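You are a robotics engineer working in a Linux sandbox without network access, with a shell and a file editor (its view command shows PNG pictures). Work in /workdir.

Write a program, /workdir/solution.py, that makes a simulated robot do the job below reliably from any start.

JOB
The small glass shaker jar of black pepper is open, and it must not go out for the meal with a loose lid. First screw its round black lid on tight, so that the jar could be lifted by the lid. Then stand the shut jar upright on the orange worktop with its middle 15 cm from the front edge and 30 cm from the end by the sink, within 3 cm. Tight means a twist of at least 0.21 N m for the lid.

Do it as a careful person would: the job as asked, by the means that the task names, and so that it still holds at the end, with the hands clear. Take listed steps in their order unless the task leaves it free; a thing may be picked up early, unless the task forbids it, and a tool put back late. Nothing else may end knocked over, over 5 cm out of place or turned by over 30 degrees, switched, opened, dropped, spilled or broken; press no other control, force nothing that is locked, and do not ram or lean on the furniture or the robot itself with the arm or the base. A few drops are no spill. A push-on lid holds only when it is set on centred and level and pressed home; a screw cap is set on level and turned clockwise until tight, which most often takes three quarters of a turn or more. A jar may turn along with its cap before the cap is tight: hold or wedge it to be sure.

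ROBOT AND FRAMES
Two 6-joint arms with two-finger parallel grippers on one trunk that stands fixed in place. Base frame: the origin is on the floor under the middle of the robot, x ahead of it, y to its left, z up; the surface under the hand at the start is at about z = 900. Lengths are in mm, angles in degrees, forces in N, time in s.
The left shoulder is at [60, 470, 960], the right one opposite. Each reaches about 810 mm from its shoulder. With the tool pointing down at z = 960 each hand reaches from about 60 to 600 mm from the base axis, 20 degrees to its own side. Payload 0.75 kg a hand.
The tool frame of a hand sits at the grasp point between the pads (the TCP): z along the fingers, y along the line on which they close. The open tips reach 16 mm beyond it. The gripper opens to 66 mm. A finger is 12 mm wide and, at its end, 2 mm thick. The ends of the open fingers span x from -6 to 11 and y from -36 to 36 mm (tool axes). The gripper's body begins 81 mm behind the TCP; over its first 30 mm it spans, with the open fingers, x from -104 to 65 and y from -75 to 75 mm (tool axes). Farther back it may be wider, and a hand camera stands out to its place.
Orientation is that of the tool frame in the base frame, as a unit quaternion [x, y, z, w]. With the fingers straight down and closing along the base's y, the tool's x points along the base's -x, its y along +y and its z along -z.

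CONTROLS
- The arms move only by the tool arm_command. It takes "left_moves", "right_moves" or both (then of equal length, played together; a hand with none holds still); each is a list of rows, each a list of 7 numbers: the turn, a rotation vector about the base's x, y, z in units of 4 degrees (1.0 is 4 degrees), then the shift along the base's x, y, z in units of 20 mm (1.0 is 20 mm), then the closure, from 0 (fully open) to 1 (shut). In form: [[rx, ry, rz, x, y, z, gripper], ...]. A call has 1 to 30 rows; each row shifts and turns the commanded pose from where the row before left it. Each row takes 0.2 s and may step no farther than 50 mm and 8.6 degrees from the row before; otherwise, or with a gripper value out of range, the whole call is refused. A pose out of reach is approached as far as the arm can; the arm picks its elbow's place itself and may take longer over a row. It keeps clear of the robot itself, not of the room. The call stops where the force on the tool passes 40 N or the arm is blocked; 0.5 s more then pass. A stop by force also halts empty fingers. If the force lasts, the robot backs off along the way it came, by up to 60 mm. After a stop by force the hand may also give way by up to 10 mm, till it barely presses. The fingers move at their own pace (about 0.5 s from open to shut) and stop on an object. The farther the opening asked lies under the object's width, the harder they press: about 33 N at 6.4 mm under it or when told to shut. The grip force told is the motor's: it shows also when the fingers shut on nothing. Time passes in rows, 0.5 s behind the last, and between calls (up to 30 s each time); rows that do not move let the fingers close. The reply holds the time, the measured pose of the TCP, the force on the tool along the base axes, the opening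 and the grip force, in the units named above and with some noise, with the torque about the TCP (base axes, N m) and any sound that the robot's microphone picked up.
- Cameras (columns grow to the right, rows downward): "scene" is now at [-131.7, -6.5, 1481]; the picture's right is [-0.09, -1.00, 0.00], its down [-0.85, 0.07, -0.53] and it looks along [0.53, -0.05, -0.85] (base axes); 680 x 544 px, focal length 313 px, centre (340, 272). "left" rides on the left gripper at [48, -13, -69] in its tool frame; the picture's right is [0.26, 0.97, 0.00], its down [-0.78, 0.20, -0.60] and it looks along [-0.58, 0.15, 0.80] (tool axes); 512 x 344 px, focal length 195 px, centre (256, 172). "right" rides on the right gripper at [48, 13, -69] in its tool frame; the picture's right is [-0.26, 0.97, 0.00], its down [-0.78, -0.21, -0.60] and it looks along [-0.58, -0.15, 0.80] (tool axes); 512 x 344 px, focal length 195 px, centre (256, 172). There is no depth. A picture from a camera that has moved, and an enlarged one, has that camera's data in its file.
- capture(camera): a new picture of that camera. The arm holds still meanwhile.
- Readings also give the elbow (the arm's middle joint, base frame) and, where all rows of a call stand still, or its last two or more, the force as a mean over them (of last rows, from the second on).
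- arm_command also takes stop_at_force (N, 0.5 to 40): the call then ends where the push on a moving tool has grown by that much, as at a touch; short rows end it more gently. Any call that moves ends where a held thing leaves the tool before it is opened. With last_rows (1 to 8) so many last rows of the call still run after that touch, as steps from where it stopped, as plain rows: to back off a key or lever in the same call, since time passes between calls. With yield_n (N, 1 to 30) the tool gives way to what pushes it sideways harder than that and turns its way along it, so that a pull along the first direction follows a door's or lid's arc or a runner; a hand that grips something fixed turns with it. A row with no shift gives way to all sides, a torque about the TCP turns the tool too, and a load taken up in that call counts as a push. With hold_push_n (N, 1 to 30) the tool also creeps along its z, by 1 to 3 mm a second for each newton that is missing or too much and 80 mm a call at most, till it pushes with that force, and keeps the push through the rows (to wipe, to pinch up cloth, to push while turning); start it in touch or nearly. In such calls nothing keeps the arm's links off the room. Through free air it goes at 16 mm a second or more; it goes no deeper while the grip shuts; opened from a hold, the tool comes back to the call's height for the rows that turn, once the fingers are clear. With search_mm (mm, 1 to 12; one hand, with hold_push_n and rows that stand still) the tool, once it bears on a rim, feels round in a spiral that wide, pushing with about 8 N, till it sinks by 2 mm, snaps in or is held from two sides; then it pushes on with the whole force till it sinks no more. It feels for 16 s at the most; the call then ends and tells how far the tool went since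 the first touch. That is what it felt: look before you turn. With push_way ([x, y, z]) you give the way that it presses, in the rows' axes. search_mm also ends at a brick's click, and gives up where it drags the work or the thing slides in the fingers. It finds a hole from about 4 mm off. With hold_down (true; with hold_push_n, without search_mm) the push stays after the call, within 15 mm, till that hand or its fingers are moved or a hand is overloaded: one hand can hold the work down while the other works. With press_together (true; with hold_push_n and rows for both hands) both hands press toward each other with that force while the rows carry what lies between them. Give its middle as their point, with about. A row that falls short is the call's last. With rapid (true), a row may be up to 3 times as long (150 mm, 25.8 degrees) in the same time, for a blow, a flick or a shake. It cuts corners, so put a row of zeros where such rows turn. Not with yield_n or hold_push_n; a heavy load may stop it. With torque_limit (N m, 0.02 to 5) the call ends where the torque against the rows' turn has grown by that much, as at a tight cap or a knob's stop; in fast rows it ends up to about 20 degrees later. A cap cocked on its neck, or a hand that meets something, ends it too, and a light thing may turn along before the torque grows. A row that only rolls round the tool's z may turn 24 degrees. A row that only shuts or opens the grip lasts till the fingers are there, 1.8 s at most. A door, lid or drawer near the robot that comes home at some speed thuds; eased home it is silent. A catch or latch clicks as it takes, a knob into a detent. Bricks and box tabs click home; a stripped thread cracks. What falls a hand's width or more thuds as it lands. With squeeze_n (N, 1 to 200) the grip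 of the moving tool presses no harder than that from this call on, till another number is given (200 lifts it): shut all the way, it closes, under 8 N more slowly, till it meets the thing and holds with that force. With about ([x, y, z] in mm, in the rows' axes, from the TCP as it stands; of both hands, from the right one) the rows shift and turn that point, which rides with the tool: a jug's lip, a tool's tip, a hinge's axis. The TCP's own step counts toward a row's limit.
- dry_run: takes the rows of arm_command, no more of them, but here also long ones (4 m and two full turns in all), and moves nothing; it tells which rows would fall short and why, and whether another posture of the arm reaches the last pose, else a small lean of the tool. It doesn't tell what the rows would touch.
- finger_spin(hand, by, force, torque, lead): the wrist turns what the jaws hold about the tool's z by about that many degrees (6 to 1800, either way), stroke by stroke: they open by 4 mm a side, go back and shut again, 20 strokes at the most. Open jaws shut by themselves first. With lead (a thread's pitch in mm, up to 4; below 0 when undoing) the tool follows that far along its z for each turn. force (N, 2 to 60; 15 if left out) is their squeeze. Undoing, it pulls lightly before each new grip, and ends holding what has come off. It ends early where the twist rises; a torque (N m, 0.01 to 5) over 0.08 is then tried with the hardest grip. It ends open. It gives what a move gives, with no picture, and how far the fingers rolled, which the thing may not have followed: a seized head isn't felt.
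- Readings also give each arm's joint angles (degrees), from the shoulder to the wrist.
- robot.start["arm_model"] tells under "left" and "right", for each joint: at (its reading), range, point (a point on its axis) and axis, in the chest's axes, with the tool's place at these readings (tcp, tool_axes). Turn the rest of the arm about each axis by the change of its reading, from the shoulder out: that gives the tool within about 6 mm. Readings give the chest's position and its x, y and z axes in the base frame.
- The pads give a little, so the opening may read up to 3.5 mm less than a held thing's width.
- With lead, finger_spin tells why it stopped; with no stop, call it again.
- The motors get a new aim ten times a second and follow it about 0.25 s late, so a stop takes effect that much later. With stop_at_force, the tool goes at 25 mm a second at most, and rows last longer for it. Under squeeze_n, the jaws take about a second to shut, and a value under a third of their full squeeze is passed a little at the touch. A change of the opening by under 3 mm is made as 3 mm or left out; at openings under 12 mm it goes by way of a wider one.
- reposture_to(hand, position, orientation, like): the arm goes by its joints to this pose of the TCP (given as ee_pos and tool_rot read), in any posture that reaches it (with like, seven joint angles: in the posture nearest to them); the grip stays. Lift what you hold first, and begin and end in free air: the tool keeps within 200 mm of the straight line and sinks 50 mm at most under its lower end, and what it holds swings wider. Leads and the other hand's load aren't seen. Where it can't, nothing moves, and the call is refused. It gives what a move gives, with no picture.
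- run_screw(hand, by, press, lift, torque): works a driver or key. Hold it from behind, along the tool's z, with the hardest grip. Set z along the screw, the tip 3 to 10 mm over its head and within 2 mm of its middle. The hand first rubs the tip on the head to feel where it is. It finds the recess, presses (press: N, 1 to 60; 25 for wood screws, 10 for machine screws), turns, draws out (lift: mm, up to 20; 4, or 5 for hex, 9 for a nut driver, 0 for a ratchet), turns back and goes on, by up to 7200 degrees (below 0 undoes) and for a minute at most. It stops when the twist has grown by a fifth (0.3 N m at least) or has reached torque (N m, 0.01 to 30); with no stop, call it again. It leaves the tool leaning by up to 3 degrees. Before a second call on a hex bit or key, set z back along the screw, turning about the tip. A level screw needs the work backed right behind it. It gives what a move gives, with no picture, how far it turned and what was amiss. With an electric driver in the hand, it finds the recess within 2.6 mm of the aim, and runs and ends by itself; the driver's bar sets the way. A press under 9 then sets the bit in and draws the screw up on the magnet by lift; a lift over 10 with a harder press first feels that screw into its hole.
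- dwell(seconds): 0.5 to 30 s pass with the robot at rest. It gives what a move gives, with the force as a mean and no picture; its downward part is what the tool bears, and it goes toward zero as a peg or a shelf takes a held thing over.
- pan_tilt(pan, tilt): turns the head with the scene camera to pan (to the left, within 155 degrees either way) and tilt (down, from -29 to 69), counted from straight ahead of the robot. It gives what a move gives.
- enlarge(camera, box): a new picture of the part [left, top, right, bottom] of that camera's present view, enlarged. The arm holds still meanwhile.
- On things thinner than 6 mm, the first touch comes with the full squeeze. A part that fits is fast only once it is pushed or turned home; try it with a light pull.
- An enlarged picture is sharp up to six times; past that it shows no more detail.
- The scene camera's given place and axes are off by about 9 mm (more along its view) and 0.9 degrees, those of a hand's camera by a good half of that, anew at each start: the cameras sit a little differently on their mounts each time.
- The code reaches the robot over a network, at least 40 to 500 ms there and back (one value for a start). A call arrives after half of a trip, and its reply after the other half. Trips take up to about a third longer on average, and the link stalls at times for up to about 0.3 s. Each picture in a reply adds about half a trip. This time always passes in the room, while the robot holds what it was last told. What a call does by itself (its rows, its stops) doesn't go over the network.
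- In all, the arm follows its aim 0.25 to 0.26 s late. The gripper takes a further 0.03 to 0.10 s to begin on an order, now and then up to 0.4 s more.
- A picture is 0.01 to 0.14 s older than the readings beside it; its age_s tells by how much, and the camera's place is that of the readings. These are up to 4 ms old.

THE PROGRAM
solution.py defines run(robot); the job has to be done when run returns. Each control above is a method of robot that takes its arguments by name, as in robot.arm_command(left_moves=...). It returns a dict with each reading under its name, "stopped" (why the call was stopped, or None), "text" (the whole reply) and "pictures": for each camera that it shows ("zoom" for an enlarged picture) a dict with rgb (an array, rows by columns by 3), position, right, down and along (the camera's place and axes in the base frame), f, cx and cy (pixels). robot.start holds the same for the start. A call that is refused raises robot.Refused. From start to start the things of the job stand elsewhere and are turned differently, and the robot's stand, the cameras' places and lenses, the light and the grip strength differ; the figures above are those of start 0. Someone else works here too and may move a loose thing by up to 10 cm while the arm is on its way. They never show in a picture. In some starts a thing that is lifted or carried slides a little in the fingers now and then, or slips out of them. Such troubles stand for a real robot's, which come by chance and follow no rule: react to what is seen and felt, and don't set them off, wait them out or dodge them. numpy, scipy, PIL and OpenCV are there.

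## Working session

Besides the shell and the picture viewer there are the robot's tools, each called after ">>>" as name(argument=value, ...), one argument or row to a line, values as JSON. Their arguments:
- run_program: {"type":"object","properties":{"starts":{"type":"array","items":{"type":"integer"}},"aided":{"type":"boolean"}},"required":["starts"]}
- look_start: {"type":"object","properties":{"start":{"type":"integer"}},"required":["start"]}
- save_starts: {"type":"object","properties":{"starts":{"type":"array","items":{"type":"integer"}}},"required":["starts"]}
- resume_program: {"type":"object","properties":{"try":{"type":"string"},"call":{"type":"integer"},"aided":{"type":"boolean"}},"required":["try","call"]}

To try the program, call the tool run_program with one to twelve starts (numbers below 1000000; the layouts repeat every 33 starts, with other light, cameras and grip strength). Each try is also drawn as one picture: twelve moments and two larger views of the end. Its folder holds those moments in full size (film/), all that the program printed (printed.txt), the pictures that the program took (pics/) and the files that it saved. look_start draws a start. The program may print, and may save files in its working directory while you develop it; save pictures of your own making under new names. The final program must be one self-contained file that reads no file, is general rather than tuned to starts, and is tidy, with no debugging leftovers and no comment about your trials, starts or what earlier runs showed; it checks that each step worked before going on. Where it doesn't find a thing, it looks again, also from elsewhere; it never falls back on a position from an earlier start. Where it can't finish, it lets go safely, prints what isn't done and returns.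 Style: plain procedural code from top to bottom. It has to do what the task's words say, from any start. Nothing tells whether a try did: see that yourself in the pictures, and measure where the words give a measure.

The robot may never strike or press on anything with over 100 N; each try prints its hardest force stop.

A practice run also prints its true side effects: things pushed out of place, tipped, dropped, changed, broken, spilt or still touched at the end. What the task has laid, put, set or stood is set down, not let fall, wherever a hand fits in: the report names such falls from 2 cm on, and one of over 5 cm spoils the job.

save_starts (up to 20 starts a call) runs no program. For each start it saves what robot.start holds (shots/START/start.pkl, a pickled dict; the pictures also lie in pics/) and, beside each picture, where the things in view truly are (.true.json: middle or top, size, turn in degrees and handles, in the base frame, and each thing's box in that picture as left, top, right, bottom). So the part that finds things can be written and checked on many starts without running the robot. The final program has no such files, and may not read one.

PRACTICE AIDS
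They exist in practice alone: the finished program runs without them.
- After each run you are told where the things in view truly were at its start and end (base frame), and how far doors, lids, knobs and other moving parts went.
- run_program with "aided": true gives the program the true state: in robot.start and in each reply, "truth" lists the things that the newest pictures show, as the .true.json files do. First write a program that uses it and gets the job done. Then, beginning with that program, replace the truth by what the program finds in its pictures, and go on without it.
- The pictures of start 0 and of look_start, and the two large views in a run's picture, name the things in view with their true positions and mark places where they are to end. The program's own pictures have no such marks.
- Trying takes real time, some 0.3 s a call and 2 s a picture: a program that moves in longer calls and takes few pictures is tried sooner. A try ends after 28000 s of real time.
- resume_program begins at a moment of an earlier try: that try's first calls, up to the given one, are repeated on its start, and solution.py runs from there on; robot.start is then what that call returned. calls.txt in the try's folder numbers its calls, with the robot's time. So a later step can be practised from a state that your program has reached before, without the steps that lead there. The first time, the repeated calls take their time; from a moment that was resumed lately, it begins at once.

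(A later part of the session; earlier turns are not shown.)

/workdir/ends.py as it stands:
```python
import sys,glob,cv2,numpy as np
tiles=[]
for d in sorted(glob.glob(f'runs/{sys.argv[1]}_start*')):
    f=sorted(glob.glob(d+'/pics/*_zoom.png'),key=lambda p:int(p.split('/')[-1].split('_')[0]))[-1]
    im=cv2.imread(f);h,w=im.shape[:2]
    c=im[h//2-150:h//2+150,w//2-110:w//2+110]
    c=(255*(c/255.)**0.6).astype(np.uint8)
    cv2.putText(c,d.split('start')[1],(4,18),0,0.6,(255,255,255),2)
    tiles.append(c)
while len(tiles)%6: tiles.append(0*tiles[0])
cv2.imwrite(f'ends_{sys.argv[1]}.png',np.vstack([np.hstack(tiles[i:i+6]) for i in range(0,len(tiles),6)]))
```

>>> run_program(
  starts=[10007,48213,77777,123456,250001,333340,421987,500019,654321,765432,888889,987654],
)

```text
start 10007: the program ran to its end; ended at 402 s after 340 calls; force stops 0; side effects: none; picture: runs/040_start10007/film.png
truly, at the start (base frame, mm): spice jar middle [373.0, 87.0, 950.0], turned 151.0 degrees; right end of the worktop top [660.0, 30.0, 900.0], turned -90.0 degrees; lid middle [330.0, 15.0, 909.0], turned -90.0 degrees; mixing bowl middle [660.0, 120.0, 950.0], turned -90.0 degrees; top right unit drawer middle [493.0, -50.0, 780.0], slid to 0.0 (shut 0.0, open 475.0); fork middle [620.0, -35.0, 911.0], turned -2.0 degrees; spoon middle [620.0, -85.0, 909.0], turned 3.0 degrees; wooden spoon middle [665.0, 305.0, 908.0], turned 10.0 degrees
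truly, at the end (base frame, mm): spice jar middle [401.0, -1.0, 950.0], turned 124.0 degrees; right end of the worktop top [660.0, 30.0, 900.0], turned -90.0 degrees; olive middle [589.0, 578.0, 926.0], turned -11.0 degrees; olive bowl middle [590.0, 560.0, 920.0], turned -90.0 degrees; steel cup middle [609.0, 491.0, 916.0], turned -90.0 degrees; olive middle [611.0, 558.0, 926.0], turned -93.0 degrees; anchovy dish middle [579.0, 665.0, 911.0], turned -90.0 degrees; anchovy fillet middle [579.0, 659.0, 912.0], turned -93.0 degrees; mint bowl middle [663.0, 537.0, 920.0], turned -90.0 degrees; mayonnaise bowl middle [644.0, 615.0, 923.0], turned -90.0 degrees; garlic dish middle [650.0, 659.0, 956.0], turned -90.0 degrees; gherkin bowl middle [585.0, 743.0, 920.0], turned -90.0 degrees
truly, parts that move: top right unit drawer slides from 0 (shut) to 475 (open) mm: 0 at the start, 0 to 0 on the way, 0 at the end; second right unit drawer slides from 0 (shut) to 475 (open) mm: 0 at the start, 0 to 0 on the way, 0 at the end
The lid holds against a twist of 0.43 N m.
The lid holds against a twist of 0.67 N m.
Done: the lid is tight and the jar stands at its place.

start 48213: the program ran to its end; ended at 310 s after 299 calls; force stops 0; side effects: none; picture: runs/040_start48213/film.png
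truly, at the start (base frame, mm): spice jar middle [427.0, 232.0, 950.0], turned 19.0 degrees; right end of the worktop top [710.0, 30.0, 900.0], turned -90.0 degrees; lid middle [414.0, 50.0, 909.0], turned -90.0 degrees; steel cup middle [659.0, 491.0, 916.0], turned -90.0 degrees; olive middle [629.0, 559.0, 927.0], turned -82.0 degrees; olive bowl middle [640.0, 560.0, 920.0], turned -90.0 degrees; olive middle [639.0, 579.0, 926.0], turned -11.0 degrees; olive middle [648.0, 562.0, 921.0], turned -96.0 degrees; olive middle [661.0, 558.0, 926.0], turned -92.0 degrees; wooden spoon middle [715.0, 305.0, 908.0], turned 10.0 degrees; mixing bowl middle [710.0, 120.0, 950.0], turned -90.0 degrees; mint bowl middle [713.0, 537.0, 920.0], turned -90.0 degrees
truly, at the end (base frame, mm): spice jar middle [451.0, -2.0, 950.0], turned -2.0 degrees; right end of the worktop top [710.0, 30.0, 900.0], turned -90.0 degrees; olive middle [639.0, 579.0, 926.0], turned -11.0 degrees; olive bowl middle [640.0, 560.0, 920.0], turned -90.0 degrees; steel cup middle [659.0, 491.0, 916.0], turned -90.0 degrees; olive middle [661.0, 558.0, 926.0], turned -92.0 degrees; anchovy dish middle [629.0, 665.0, 911.0], turned -90.0 degrees; anchovy fillet middle [629.0, 659.0, 912.0], turned -93.0 degrees
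truly, parts that move: top right unit drawer slides from 0 (shut) to 475 (open) mm: 0 at the start, 0 to 0 on the way, 0 at the end; second right unit drawer slides from 0 (shut) to 475 (open) mm: 0 at the start, 0 to 0 on the way, 0 at the end
The lid holds against a twist of 0.39 N m.
Done: the lid is tight and the jar stands at its place.

start 77777: the program ran to its end; ended at 396 s after 304 calls; force stops 0; side effects: none; picture: runs/040_start77777/film.png
truly, at the start (base frame, mm): spice jar middle [400.0, 232.0, 950.0], turned 0.0 degrees; right end of the worktop top [660.0, 30.0, 900.0], turned -90.0 degrees; lid middle [330.0, 140.0, 909.0], turned -90.0 degrees; mixing bowl middle [660.0, 120.0, 950.0], turned -90.0 degrees; steel cup middle [609.0, 491.0, 916.0], turned -90.0 degrees; wooden spoon middle [665.0, 305.0, 908.0], turned 10.0 degrees; olive bowl middle [590.0, 560.0, 920.0], turned -90.0 degrees
truly, at the end (base frame, mm): spice jar middle [398.0, -2.0, 950.0], turned -19.0 degrees; right end of the worktop top [660.0, 30.0, 900.0], turned -90.0 degrees; olive bowl middle [590.0, 560.0, 920.0], turned -90.0 degrees; steel cup middle [609.0, 491.0, 916.0], turned -90.0 degrees; anchovy dish middle [579.0, 665.0, 911.0], turned -90.0 degrees; mint bowl middle [663.0, 537.0, 920.0], turned -90.0 degrees; mayonnaise bowl middle [644.0, 615.0, 923.0], turned -90.0 degrees; garlic dish middle [650.0, 660.0, 956.0], turned -90.0 degrees; gherkin bowl middle [585.0, 743.0, 920.0], turned -90.0 degrees
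truly, parts that move: top right unit drawer slides from 0 (shut) to 475 (open) mm: 0 at the start, 0 to 0 on the way, 0 at the end; second right unit drawer slides from 0 (shut) to 475 (open) mm: 0 at the start, 0 to 0 on the way, 0 at the end
The lid holds against a twist of 0.36 N m.
Done: the lid is tight and the jar stands at its place.

start 123456: the program ran to its end; ended at 347 s after 342 calls; force stops 0; side effects: none; picture: runs/040_start123456/film.png
truly, at the start (base frame, mm): spice jar middle [314.0, 250.0, 950.0], turned 87.0 degrees; right end of the worktop top [660.0, 30.0, 900.0], turned -90.0 degrees; lid middle [330.0, 176.0, 909.0], turned -90.0 degrees
truly, at the end (base frame, mm): spice jar middle [400.0, -3.0, 950.0], turned 78.0 degrees; right end of the worktop top [660.0, 30.0, 900.0], turned -90.0 degrees; olive bowl middle [590.0, 560.0, 920.0], turned -90.0 degrees; steel cup middle [609.0, 491.0, 916.0], turned -90.0 degrees; anchovy dish middle [579.0, 665.0, 911.0], turned -90.0 degrees; mint bowl middle [663.0, 537.0, 920.0], turned -90.0 degrees; mayonnaise bowl middle [644.0, 615.0, 923.0], turned -90.0 degrees; garlic dish middle [650.0, 660.0, 956.0], turned -90.0 degrees; gherkin bowl middle [585.0, 743.0, 920.0], turned -90.0 degrees
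truly, parts that move: top right unit drawer slides from 0 (shut) to 475 (open) mm: 0 at the start, 0 to 0 on the way, 0 at the end; second right unit drawer slides from 0 (shut) to 475 (open) mm: 0 at the start, 0 to 0 on the way, 0 at the end
The lid holds against a twist of 0.54 N m.
Done: the lid is tight and the jar stands at its place.

start 250001: the program ran to its end; ended at 533 s after 368 calls; force stops 0; side effects: none; picture: runs/040_start250001/film.png
truly, at the start (base frame, mm): spice jar middle [405.0, 72.0, 950.0], turned -106.0 degrees; right end of the worktop top [660.0, -20.0, 900.0], turned -90.0 degrees; lid middle [330.0, 30.0, 909.0], turned -90.0 degrees; top right unit drawer middle [493.0, -100.0, 780.0], slid to 0.0 (shut 0.0, open 475.0); mixing bowl middle [660.0, 70.0, 950.0], turned -90.0 degrees; fork middle [620.0, -85.0, 911.0], turned -2.0 degrees; spoon middle [620.0, -135.0, 909.0], turned 3.0 degrees
truly, at the end (base frame, mm): spice jar middle [400.0, -51.0, 950.0], turned -103.0 degrees; right end of the worktop top [660.0, -20.0, 900.0], turned -90.0 degrees; olive middle [589.0, 529.0, 926.0], turned -11.0 degrees; olive bowl middle [590.0, 510.0, 920.0], turned -90.0 degrees; olive middle [611.0, 508.0, 926.0], turned -92.0 degrees; steel cup middle [609.0, 441.0, 916.0], turned -90.0 degrees; anchovy dish middle [579.0, 615.0, 911.0], turned -90.0 degrees; anchovy fillet middle [579.0, 609.0, 912.0], turned -93.0 degrees; anchovy fillet middle [583.0, 619.0, 913.0], turned -88.0 degrees; garlic dish middle [650.0, 610.0, 956.0], turned -90.0 degrees; mayonnaise bowl middle [644.0, 565.0, 923.0], turned -90.0 degrees; gherkin bowl middle [585.0, 693.0, 920.0], turned -90.0 degrees; mint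 bowl middle [663.0, 487.0, 920.0], turned -90.0 degrees; chilli sauce dish middle [642.0, 694.0, 957.0], turned -90.0 degrees; onion bowl middle [651.0, 653.0, 923.0], turned -90.0 degrees
truly, parts that move: top right unit drawer slides from 0 (shut) to 475 (open) mm: 0 at the start, 0 to 0 on the way, 0 at the end; second right unit drawer slides from 0 (shut) to 475 (open) mm: 0 at the start, 0 to 0 on the way, 0 at the end
The lid holds against a twist of 0.39 N m.
Done: the lid is tight and the jar stands at its place.

start 333340: the program ran to its end; ended at 311 s after 311 calls; force stops 0; side effects: none; picture: runs/040_start333340/film.png
truly, at the start (base frame, mm): spice jar middle [361.0, 245.0, 950.0], turned 165.0 degrees; right end of the worktop top [710.0, 30.0, 900.0], turned -90.0 degrees; lid middle [380.0, 170.0, 909.0], turned -90.0 degrees; olive middle [643.0, 537.0, 931.0], turned 0.0 degrees; steel cup middle [659.0, 491.0, 916.0], turned -90.0 degrees; olive middle [629.0, 559.0, 927.0], turned -82.0 degrees; olive bowl middle [640.0, 560.0, 920.0], turned -90.0 degrees; olive middle [648.0, 562.0, 921.0], turned -96.0 degrees; olive middle [661.0, 558.0, 926.0], turned -92.0 degrees; wooden spoon middle [715.0, 305.0, 908.0], turned 10.0 degrees; mint bowl middle [713.0, 537.0, 920.0], turned -90.0 degrees; anchovy fillet middle [629.0, 659.0, 912.0], turned -93.0 degrees; anchovy dish middle [629.0, 665.0, 911.0], turned -90.0 degrees; mayonnaise bowl middle [694.0, 615.0, 923.0], turned -90.0 degrees; mixing bowl middle [710.0, 120.0, 950.0], turned -90.0 degrees; long tuna flake middle [790.0, 513.0, 939.0], turned -88.0 degrees
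truly, at the end (base frame, mm): spice jar middle [449.0, -4.0, 950.0], turned 144.0 degrees; right end of the worktop top [710.0, 30.0, 900.0], turned -90.0 degrees; olive bowl middle [640.0, 560.0, 920.0], turned -90.0 degrees; steel cup middle [659.0, 491.0, 916.0], turned -90.0 degrees; anchovy dish middle [629.0, 665.0, 911.0], turned -90.0 degrees; anchovy fillet middle [629.0, 659.0, 912.0], turned -93.0 degrees
truly, parts that move: top right unit drawer slides from 0 (shut) to 475 (open) mm: 0 at the start, 0 to 0 on the way, 0 at the end; second right unit drawer slides from 0 (shut) to 475 (open) mm: 0 at the start, 0 to 0 on the way, 0 at the end
The lid holds against a twist of 0.44 N m.
Done: the lid is tight and the jar stands at its place.

start 421987: the program ran to its end; ended at 292 s after 286 calls; force stops 0; side effects: none; picture: runs/040_start421987/film.png
truly, at the start (base frame, mm): spice jar middle [320.0, 113.0, 950.0], turned -132.0 degrees; right end of the worktop top [660.0, -170.0, 900.0], turned -90.0 degrees; lid middle [330.0, 40.0, 909.0], turned -90.0 degrees; mixing bowl middle [660.0, -80.0, 950.0], turned -90.0 degrees; top right unit drawer middle [493.0, -250.0, 780.0], slid to 0.0 (shut 0.0, open 475.0); steel cup middle [609.0, 291.0, 916.0], turned -90.0 degrees; fork middle [620.0, -235.0, 911.0], turned -2.0 degrees
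truly, at the end (base frame, mm): spice jar middle [402.0, -198.0, 950.0], turned -158.0 degrees; right end of the worktop top [660.0, -170.0, 900.0], turned -90.0 degrees; lid middle [402.0, -198.0, 995.0], turned -149.0 degrees; anchovy dish middle [579.0, 465.0, 911.0], turned -90.0 degrees; gherkin bowl middle [585.0, 543.0, 920.0], turned -90.0 degrees; olive bowl middle [590.0, 360.0, 920.0], turned -90.0 degrees; garlic dish middle [650.0, 459.0, 956.0], turned -90.0 degrees; chilli sauce dish middle [642.0, 544.0, 957.0], turned -90.0 degrees; mayonnaise bowl middle [644.0, 415.0, 923.0], turned -90.0 degrees; onion bowl middle [651.0, 503.0, 923.0], turned -90.0 degrees; steel cup middle [609.0, 291.0, 916.0], turned -90.0 degrees; celery bowl middle [646.0, 593.0, 923.0], turned -90.0 degrees; mint bowl middle [663.0, 337.0, 920.0], turned -90.0 degrees
truly, parts that move: top right unit drawer slides from 0 (shut) to 475 (open) mm: 0 at the start, 0 to 0 on the way, 0 at the end; second right unit drawer slides from 0 (shut) to 475 (open) mm: 0 at the start, 0 to 0 on the way, 0 at the end; right middle cupboard door turns from 0 (shut) to 108 (open) degrees: 0 at the start, 0 to 0 on the way, 0 at the end
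The lid holds against a twist of 0.40 N m.
Done: the lid is tight and the jar stands at its place.

start 500019: the program ran to its end; ended at 362 s after 346 calls; force stops 0; side effects: none; picture: runs/040_start500019/film.png
truly, at the start (base frame, mm): spice jar middle [314.0, 250.0, 950.0], turned 87.0 degrees; right end of the worktop top [660.0, 30.0, 900.0], turned -90.0 degrees; lid middle [330.0, 176.0, 909.0], turned -90.0 degrees
truly, at the end (base frame, mm): spice jar middle [401.0, -1.0, 950.0], turned 60.0 degrees; right end of the worktop top [660.0, 30.0, 900.0], turned -90.0 degrees; olive middle [589.0, 579.0, 926.0], turned -11.0 degrees; olive bowl middle [590.0, 560.0, 920.0], turned -90.0 degrees; steel cup middle [609.0, 491.0, 916.0], turned -90.0 degrees; olive middle [611.0, 558.0, 926.0], turned -92.0 degrees; anchovy dish middle [579.0, 665.0, 911.0], turned -90.0 degrees; anchovy fillet middle [579.0, 659.0, 912.0], turned -93.0 degrees; anchovy fillet middle [574.0, 676.0, 914.0], turned -90.0 degrees; anchovy fillet middle [583.0, 669.0, 913.0], turned -88.0 degrees; mint bowl middle [663.0, 537.0, 920.0], turned -90.0 degrees; mayonnaise bowl middle [644.0, 615.0, 923.0], turned -90.0 degrees; garlic dish middle [650.0, 660.0, 956.0], turned -90.0 degrees; gherkin bowl middle [585.0, 743.0, 920.0], turned -90.0 degrees
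truly, parts that move: top right unit drawer slides from 0 (shut) to 475 (open) mm: 0 at the start, 0 to 0 on the way, 0 at the end; second right unit drawer slides from 0 (shut) to 475 (open) mm: 0 at the start, 0 to 0 on the way, 0 at the end
The lid holds against a twist of 0.38 N m.
The lid holds against a twist of 0.64 N m.
Done: the lid is tight and the jar stands at its place.

start 654321: the program ran to its end; ended at 303 s after 276 calls; force stops 0; side effects: none; picture: runs/040_start654321/film.png
truly, at the start (base frame, mm): spice jar middle [357.0, 71.0, 950.0], turned -38.0 degrees; right end of the worktop top [660.0, -170.0, 900.0], turned -90.0 degrees; lid middle [330.0, -112.0, 909.0], turned -90.0 degrees; mixing bowl middle [660.0, -80.0, 950.0], turned -90.0 degrees; fork middle [620.0, -235.0, 911.0], turned -2.0 degrees; top right unit drawer middle [493.0, -250.0, 780.0], slid to 0.0 (shut 0.0, open 475.0); spoon middle [620.0, -285.0, 909.0], turned 3.0 degrees; steel cup middle [609.0, 291.0, 916.0], turned -90.0 degrees; wooden spoon middle [665.0, 105.0, 908.0], turned 10.0 degrees
truly, at the end (base frame, mm): spice jar middle [403.0, -200.0, 950.0], turned -64.0 degrees; right end of the worktop top [660.0, -170.0, 900.0], turned -90.0 degrees; lid middle [403.0, -200.0, 994.0], turned -14.0 degrees; anchovy dish middle [579.0, 465.0, 911.0], turned -90.0 degrees; gherkin bowl middle [585.0, 543.0, 920.0], turned -90.0 degrees; olive bowl middle [590.0, 360.0, 920.0], turned -90.0 degrees; garlic dish middle [650.0, 459.0, 956.0], turned -90.0 degrees; chilli sauce dish middle [642.0, 544.0, 957.0], turned -90.0 degrees; mayonnaise bowl middle [644.0, 415.0, 923.0], turned -90.0 degrees; onion bowl middle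 [651.0, 503.0, 923.0], turned -90.0 degrees; steel cup middle [609.0, 291.0, 916.0], turned -90.0 degrees; celery bowl middle [646.0, 593.0, 923.0], turned -90.0 degrees; mint bowl middle [663.0, 337.0, 920.0], turned -90.0 degrees
truly, parts that move: top right unit drawer slides from 0 (shut) to 475 (open) mm: 0 at the start, 0 to 0 on the way, 0 at the end; second right unit drawer slides from 0 (shut) to 475 (open) mm: 0 at the start, 0 to 0 on the way, 0 at the end
The lid holds against a twist of 0.49 N m.
Done: the lid is tight and the jar stands at its place.

start 765432: the program ran to its end; ended at 293 s after 278 calls; force stops 0; side effects: none; picture: runs/040_start765432/film.png
truly, at the start (base frame, mm): spice jar middle [357.0, 71.0, 950.0], turned -38.0 degrees; right end of the worktop top [660.0, -170.0, 900.0], turned -90.0 degrees; lid middle [330.0, -112.0, 909.0], turned -90.0 degrees; top right unit drawer middle [493.0, -250.0, 780.0], slid to 0.0 (shut 0.0, open 475.0); mixing bowl middle [660.0, -80.0, 950.0], turned -90.0 degrees; steel cup middle [609.0, 291.0, 916.0], turned -90.0 degrees; fork middle [620.0, -235.0, 911.0], turned -2.0 degrees; olive middle [579.0, 359.0, 927.0], turned -82.0 degrees
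truly, at the end (base frame, mm): spice jar middle [402.0, -198.0, 950.0], turned -67.0 degrees; right end of the worktop top [660.0, -170.0, 900.0], turned -90.0 degrees; lid middle [402.0, -198.0, 995.0], turned -12.0 degrees; anchovy fillet middle [574.0, 476.0, 914.0], turned -90.0 degrees; anchovy dish middle [579.0, 465.0, 911.0], turned -90.0 degrees; anchovy fillet middle [579.0, 459.0, 912.0], turned -93.0 degrees; olive middle [589.0, 378.0, 926.0], turned -11.0 degrees; gherkin bowl middle [585.0, 543.0, 920.0], turned -90.0 degrees; olive bowl middle [590.0, 360.0, 920.0], turned -90.0 degrees; olive middle [611.0, 358.0, 926.0], turned -93.0 degrees; garlic dish middle [650.0, 459.0, 956.0], turned -90.0 degrees; chilli sauce dish middle [642.0, 544.0, 957.0], turned -90.0 degrees; mayonnaise bowl middle [644.0, 415.0, 923.0], turned -90.0 degrees; onion bowl middle [651.0, 503.0, 923.0], turned -90.0 degrees; steel cup middle [609.0, 291.0, 916.0], turned -90.0 degrees; celery bowl middle [646.0, 593.0, 923.0], turned -90.0 degrees
truly, parts that move: top right unit drawer slides from 0 (shut) to 475 (open) mm: 0 at the start, 0 to 0 on the way, 0 at the end; second right unit drawer slides from 0 (shut) to 475 (open) mm: 0 at the start, 0 to 0 on the way, 0 at the end
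The lid holds against a twist of 0.35 N m.
Done: the lid is tight and the jar stands at its place.

start 888889: the program ran to its end; ended at 385 s after 403 calls; force stops 0; side effects: none; picture: runs/040_start888889/film.png
truly, at the start (base frame, mm): spice jar middle [406.0, 64.0, 950.0], turned 158.0 degrees; right end of the worktop top [760.0, -70.0, 900.0], turned -90.0 degrees; lid middle [430.0, -14.0, 909.0], turned -90.0 degrees
truly, at the end (base frame, mm): spice jar middle [500.0, -101.0, 950.0], turned 148.0 degrees; right end of the worktop top [760.0, -70.0, 900.0], turned -90.0 degrees; lid middle [500.0, -101.0, 995.0], turned -4.0 degrees; olive bowl middle [690.0, 460.0, 920.0], turned -90.0 degrees
truly, parts that move: top right unit drawer slides from 0 (shut) to 475 (open) mm: 0 at the start, 0 to 0 on the way, 0 at the end; second right unit drawer slides from 0 (shut) to 475 (open) mm: 0 at the start, 0 to 0 on the way, 0 at the end
The lid holds against a twist of 0.38 N m.
Done: the lid is tight and the jar stands at its place.

start 987654: the program ran to its end; ended at 278 s after 275 calls; force stops 0; side effects: none; picture: runs/040_start987654/film.png
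truly, at the start (base frame, mm): spice jar middle [357.0, 71.0, 950.0], turned -38.0 degrees; right end of the worktop top [660.0, -170.0, 900.0], turned -90.0 degrees; lid middle [330.0, -112.0, 909.0], turned -90.0 degrees; top right unit drawer middle [493.0, -250.0, 780.0], slid to 0.0 (shut 0.0, open 475.0); fork middle [620.0, -235.0, 911.0], turned -2.0 degrees; mixing bowl middle [660.0, -80.0, 950.0], turned -90.0 degrees; spoon middle [620.0, -285.0, 909.0], turned 3.0 degrees; steel cup middle [609.0, 291.0, 916.0], turned -90.0 degrees; wooden spoon middle [665.0, 105.0, 908.0], turned 10.0 degrees
truly, at the end (base frame, mm): spice jar middle [402.0, -198.0, 950.0], turned -64.0 degrees; right end of the worktop top [660.0, -170.0, 900.0], turned -90.0 degrees; lid middle [402.0, -198.0, 995.0], turned -12.0 degrees; anchovy fillet middle [565.0, 460.0, 912.0], turned -91.0 degrees; anchovy fillet middle [574.0, 476.0, 914.0], turned -90.0 degrees; anchovy dish middle [579.0, 465.0, 911.0], turned -90.0 degrees; anchovy fillet middle [579.0, 459.0, 912.0], turned -93.0 degrees; anchovy fillet middle [584.0, 478.0, 911.0], turned -90.0 degrees; gherkin piece middle [584.0, 563.0, 931.0], turned 54.0 degrees; anchovy fillet middle [587.0, 452.0, 909.0], turned -93.0 degrees; anchovy fillet middle [587.0, 483.0, 910.0], turned -86.0 degrees; gherkin piece middle [589.0, 550.0, 928.0], turned -69.0 degrees; gherkin bowl middle [585.0, 543.0, 920.0], turned -90.0 degrees; olive bowl middle [590.0, 360.0, 920.0], turned -90.0 degrees; garlic dish middle [650.0, 459.0, 956.0], turned -90.0 degrees; chilli sauce dish middle [642.0, 544.0, 957.0], turned -90.0 degrees
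truly, parts that move: top right unit drawer slides from 0 (shut) to 475 (open) mm: 0 at the start, 0 to 0 on the way, 0 at the end; second right unit drawer slides from 0 (shut) to 475 (open) mm: 0 at the start, 0 to 0 on the way, 0 at the end
The lid holds against a twist of 0.37 N m.
Done: the lid is tight and the jar stands at its place.
```

```bash
cd /workdir && python3 ends.py 040 && cmp solution.py runs/040_start10007/solution.py && echo same && grep -nE "truth|open\(|pickle|import " solution.py
```

```text
same
8:from types import SimpleNamespace
10:import cv2
11:import numpy as np
12:from scipy.ndimage import map_coordinates
13:from scipy.optimize import least_squares
14:from scipy.spatial.transform import Rotation
```

View /workdir/ends_040.png

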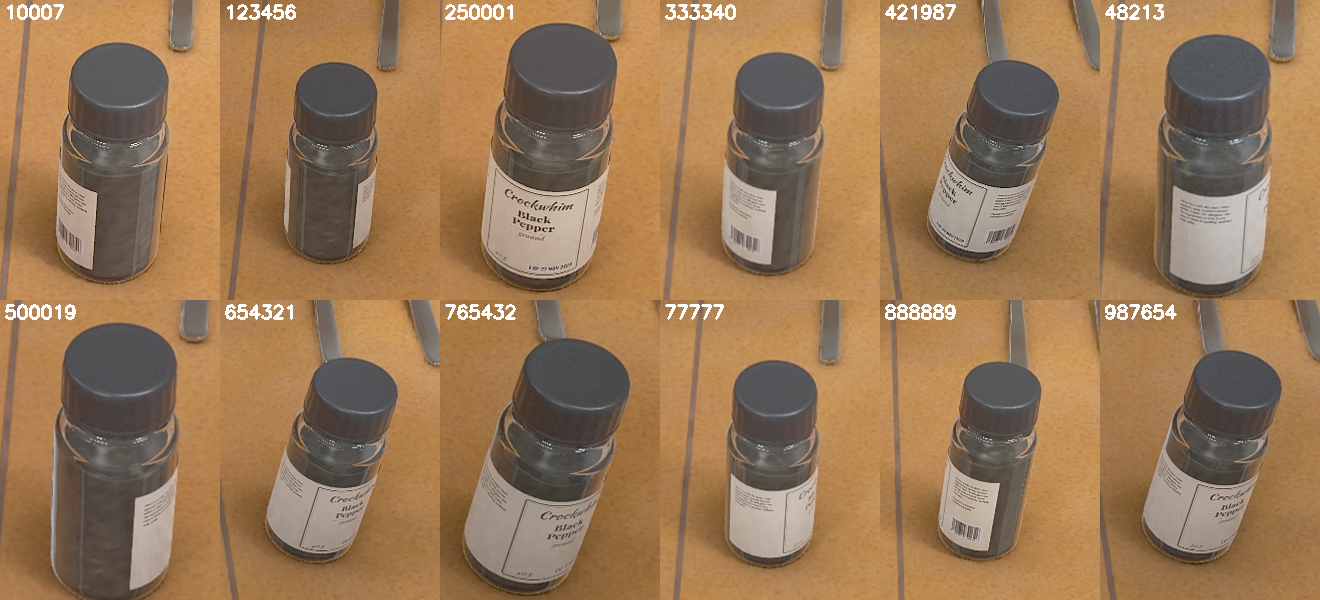

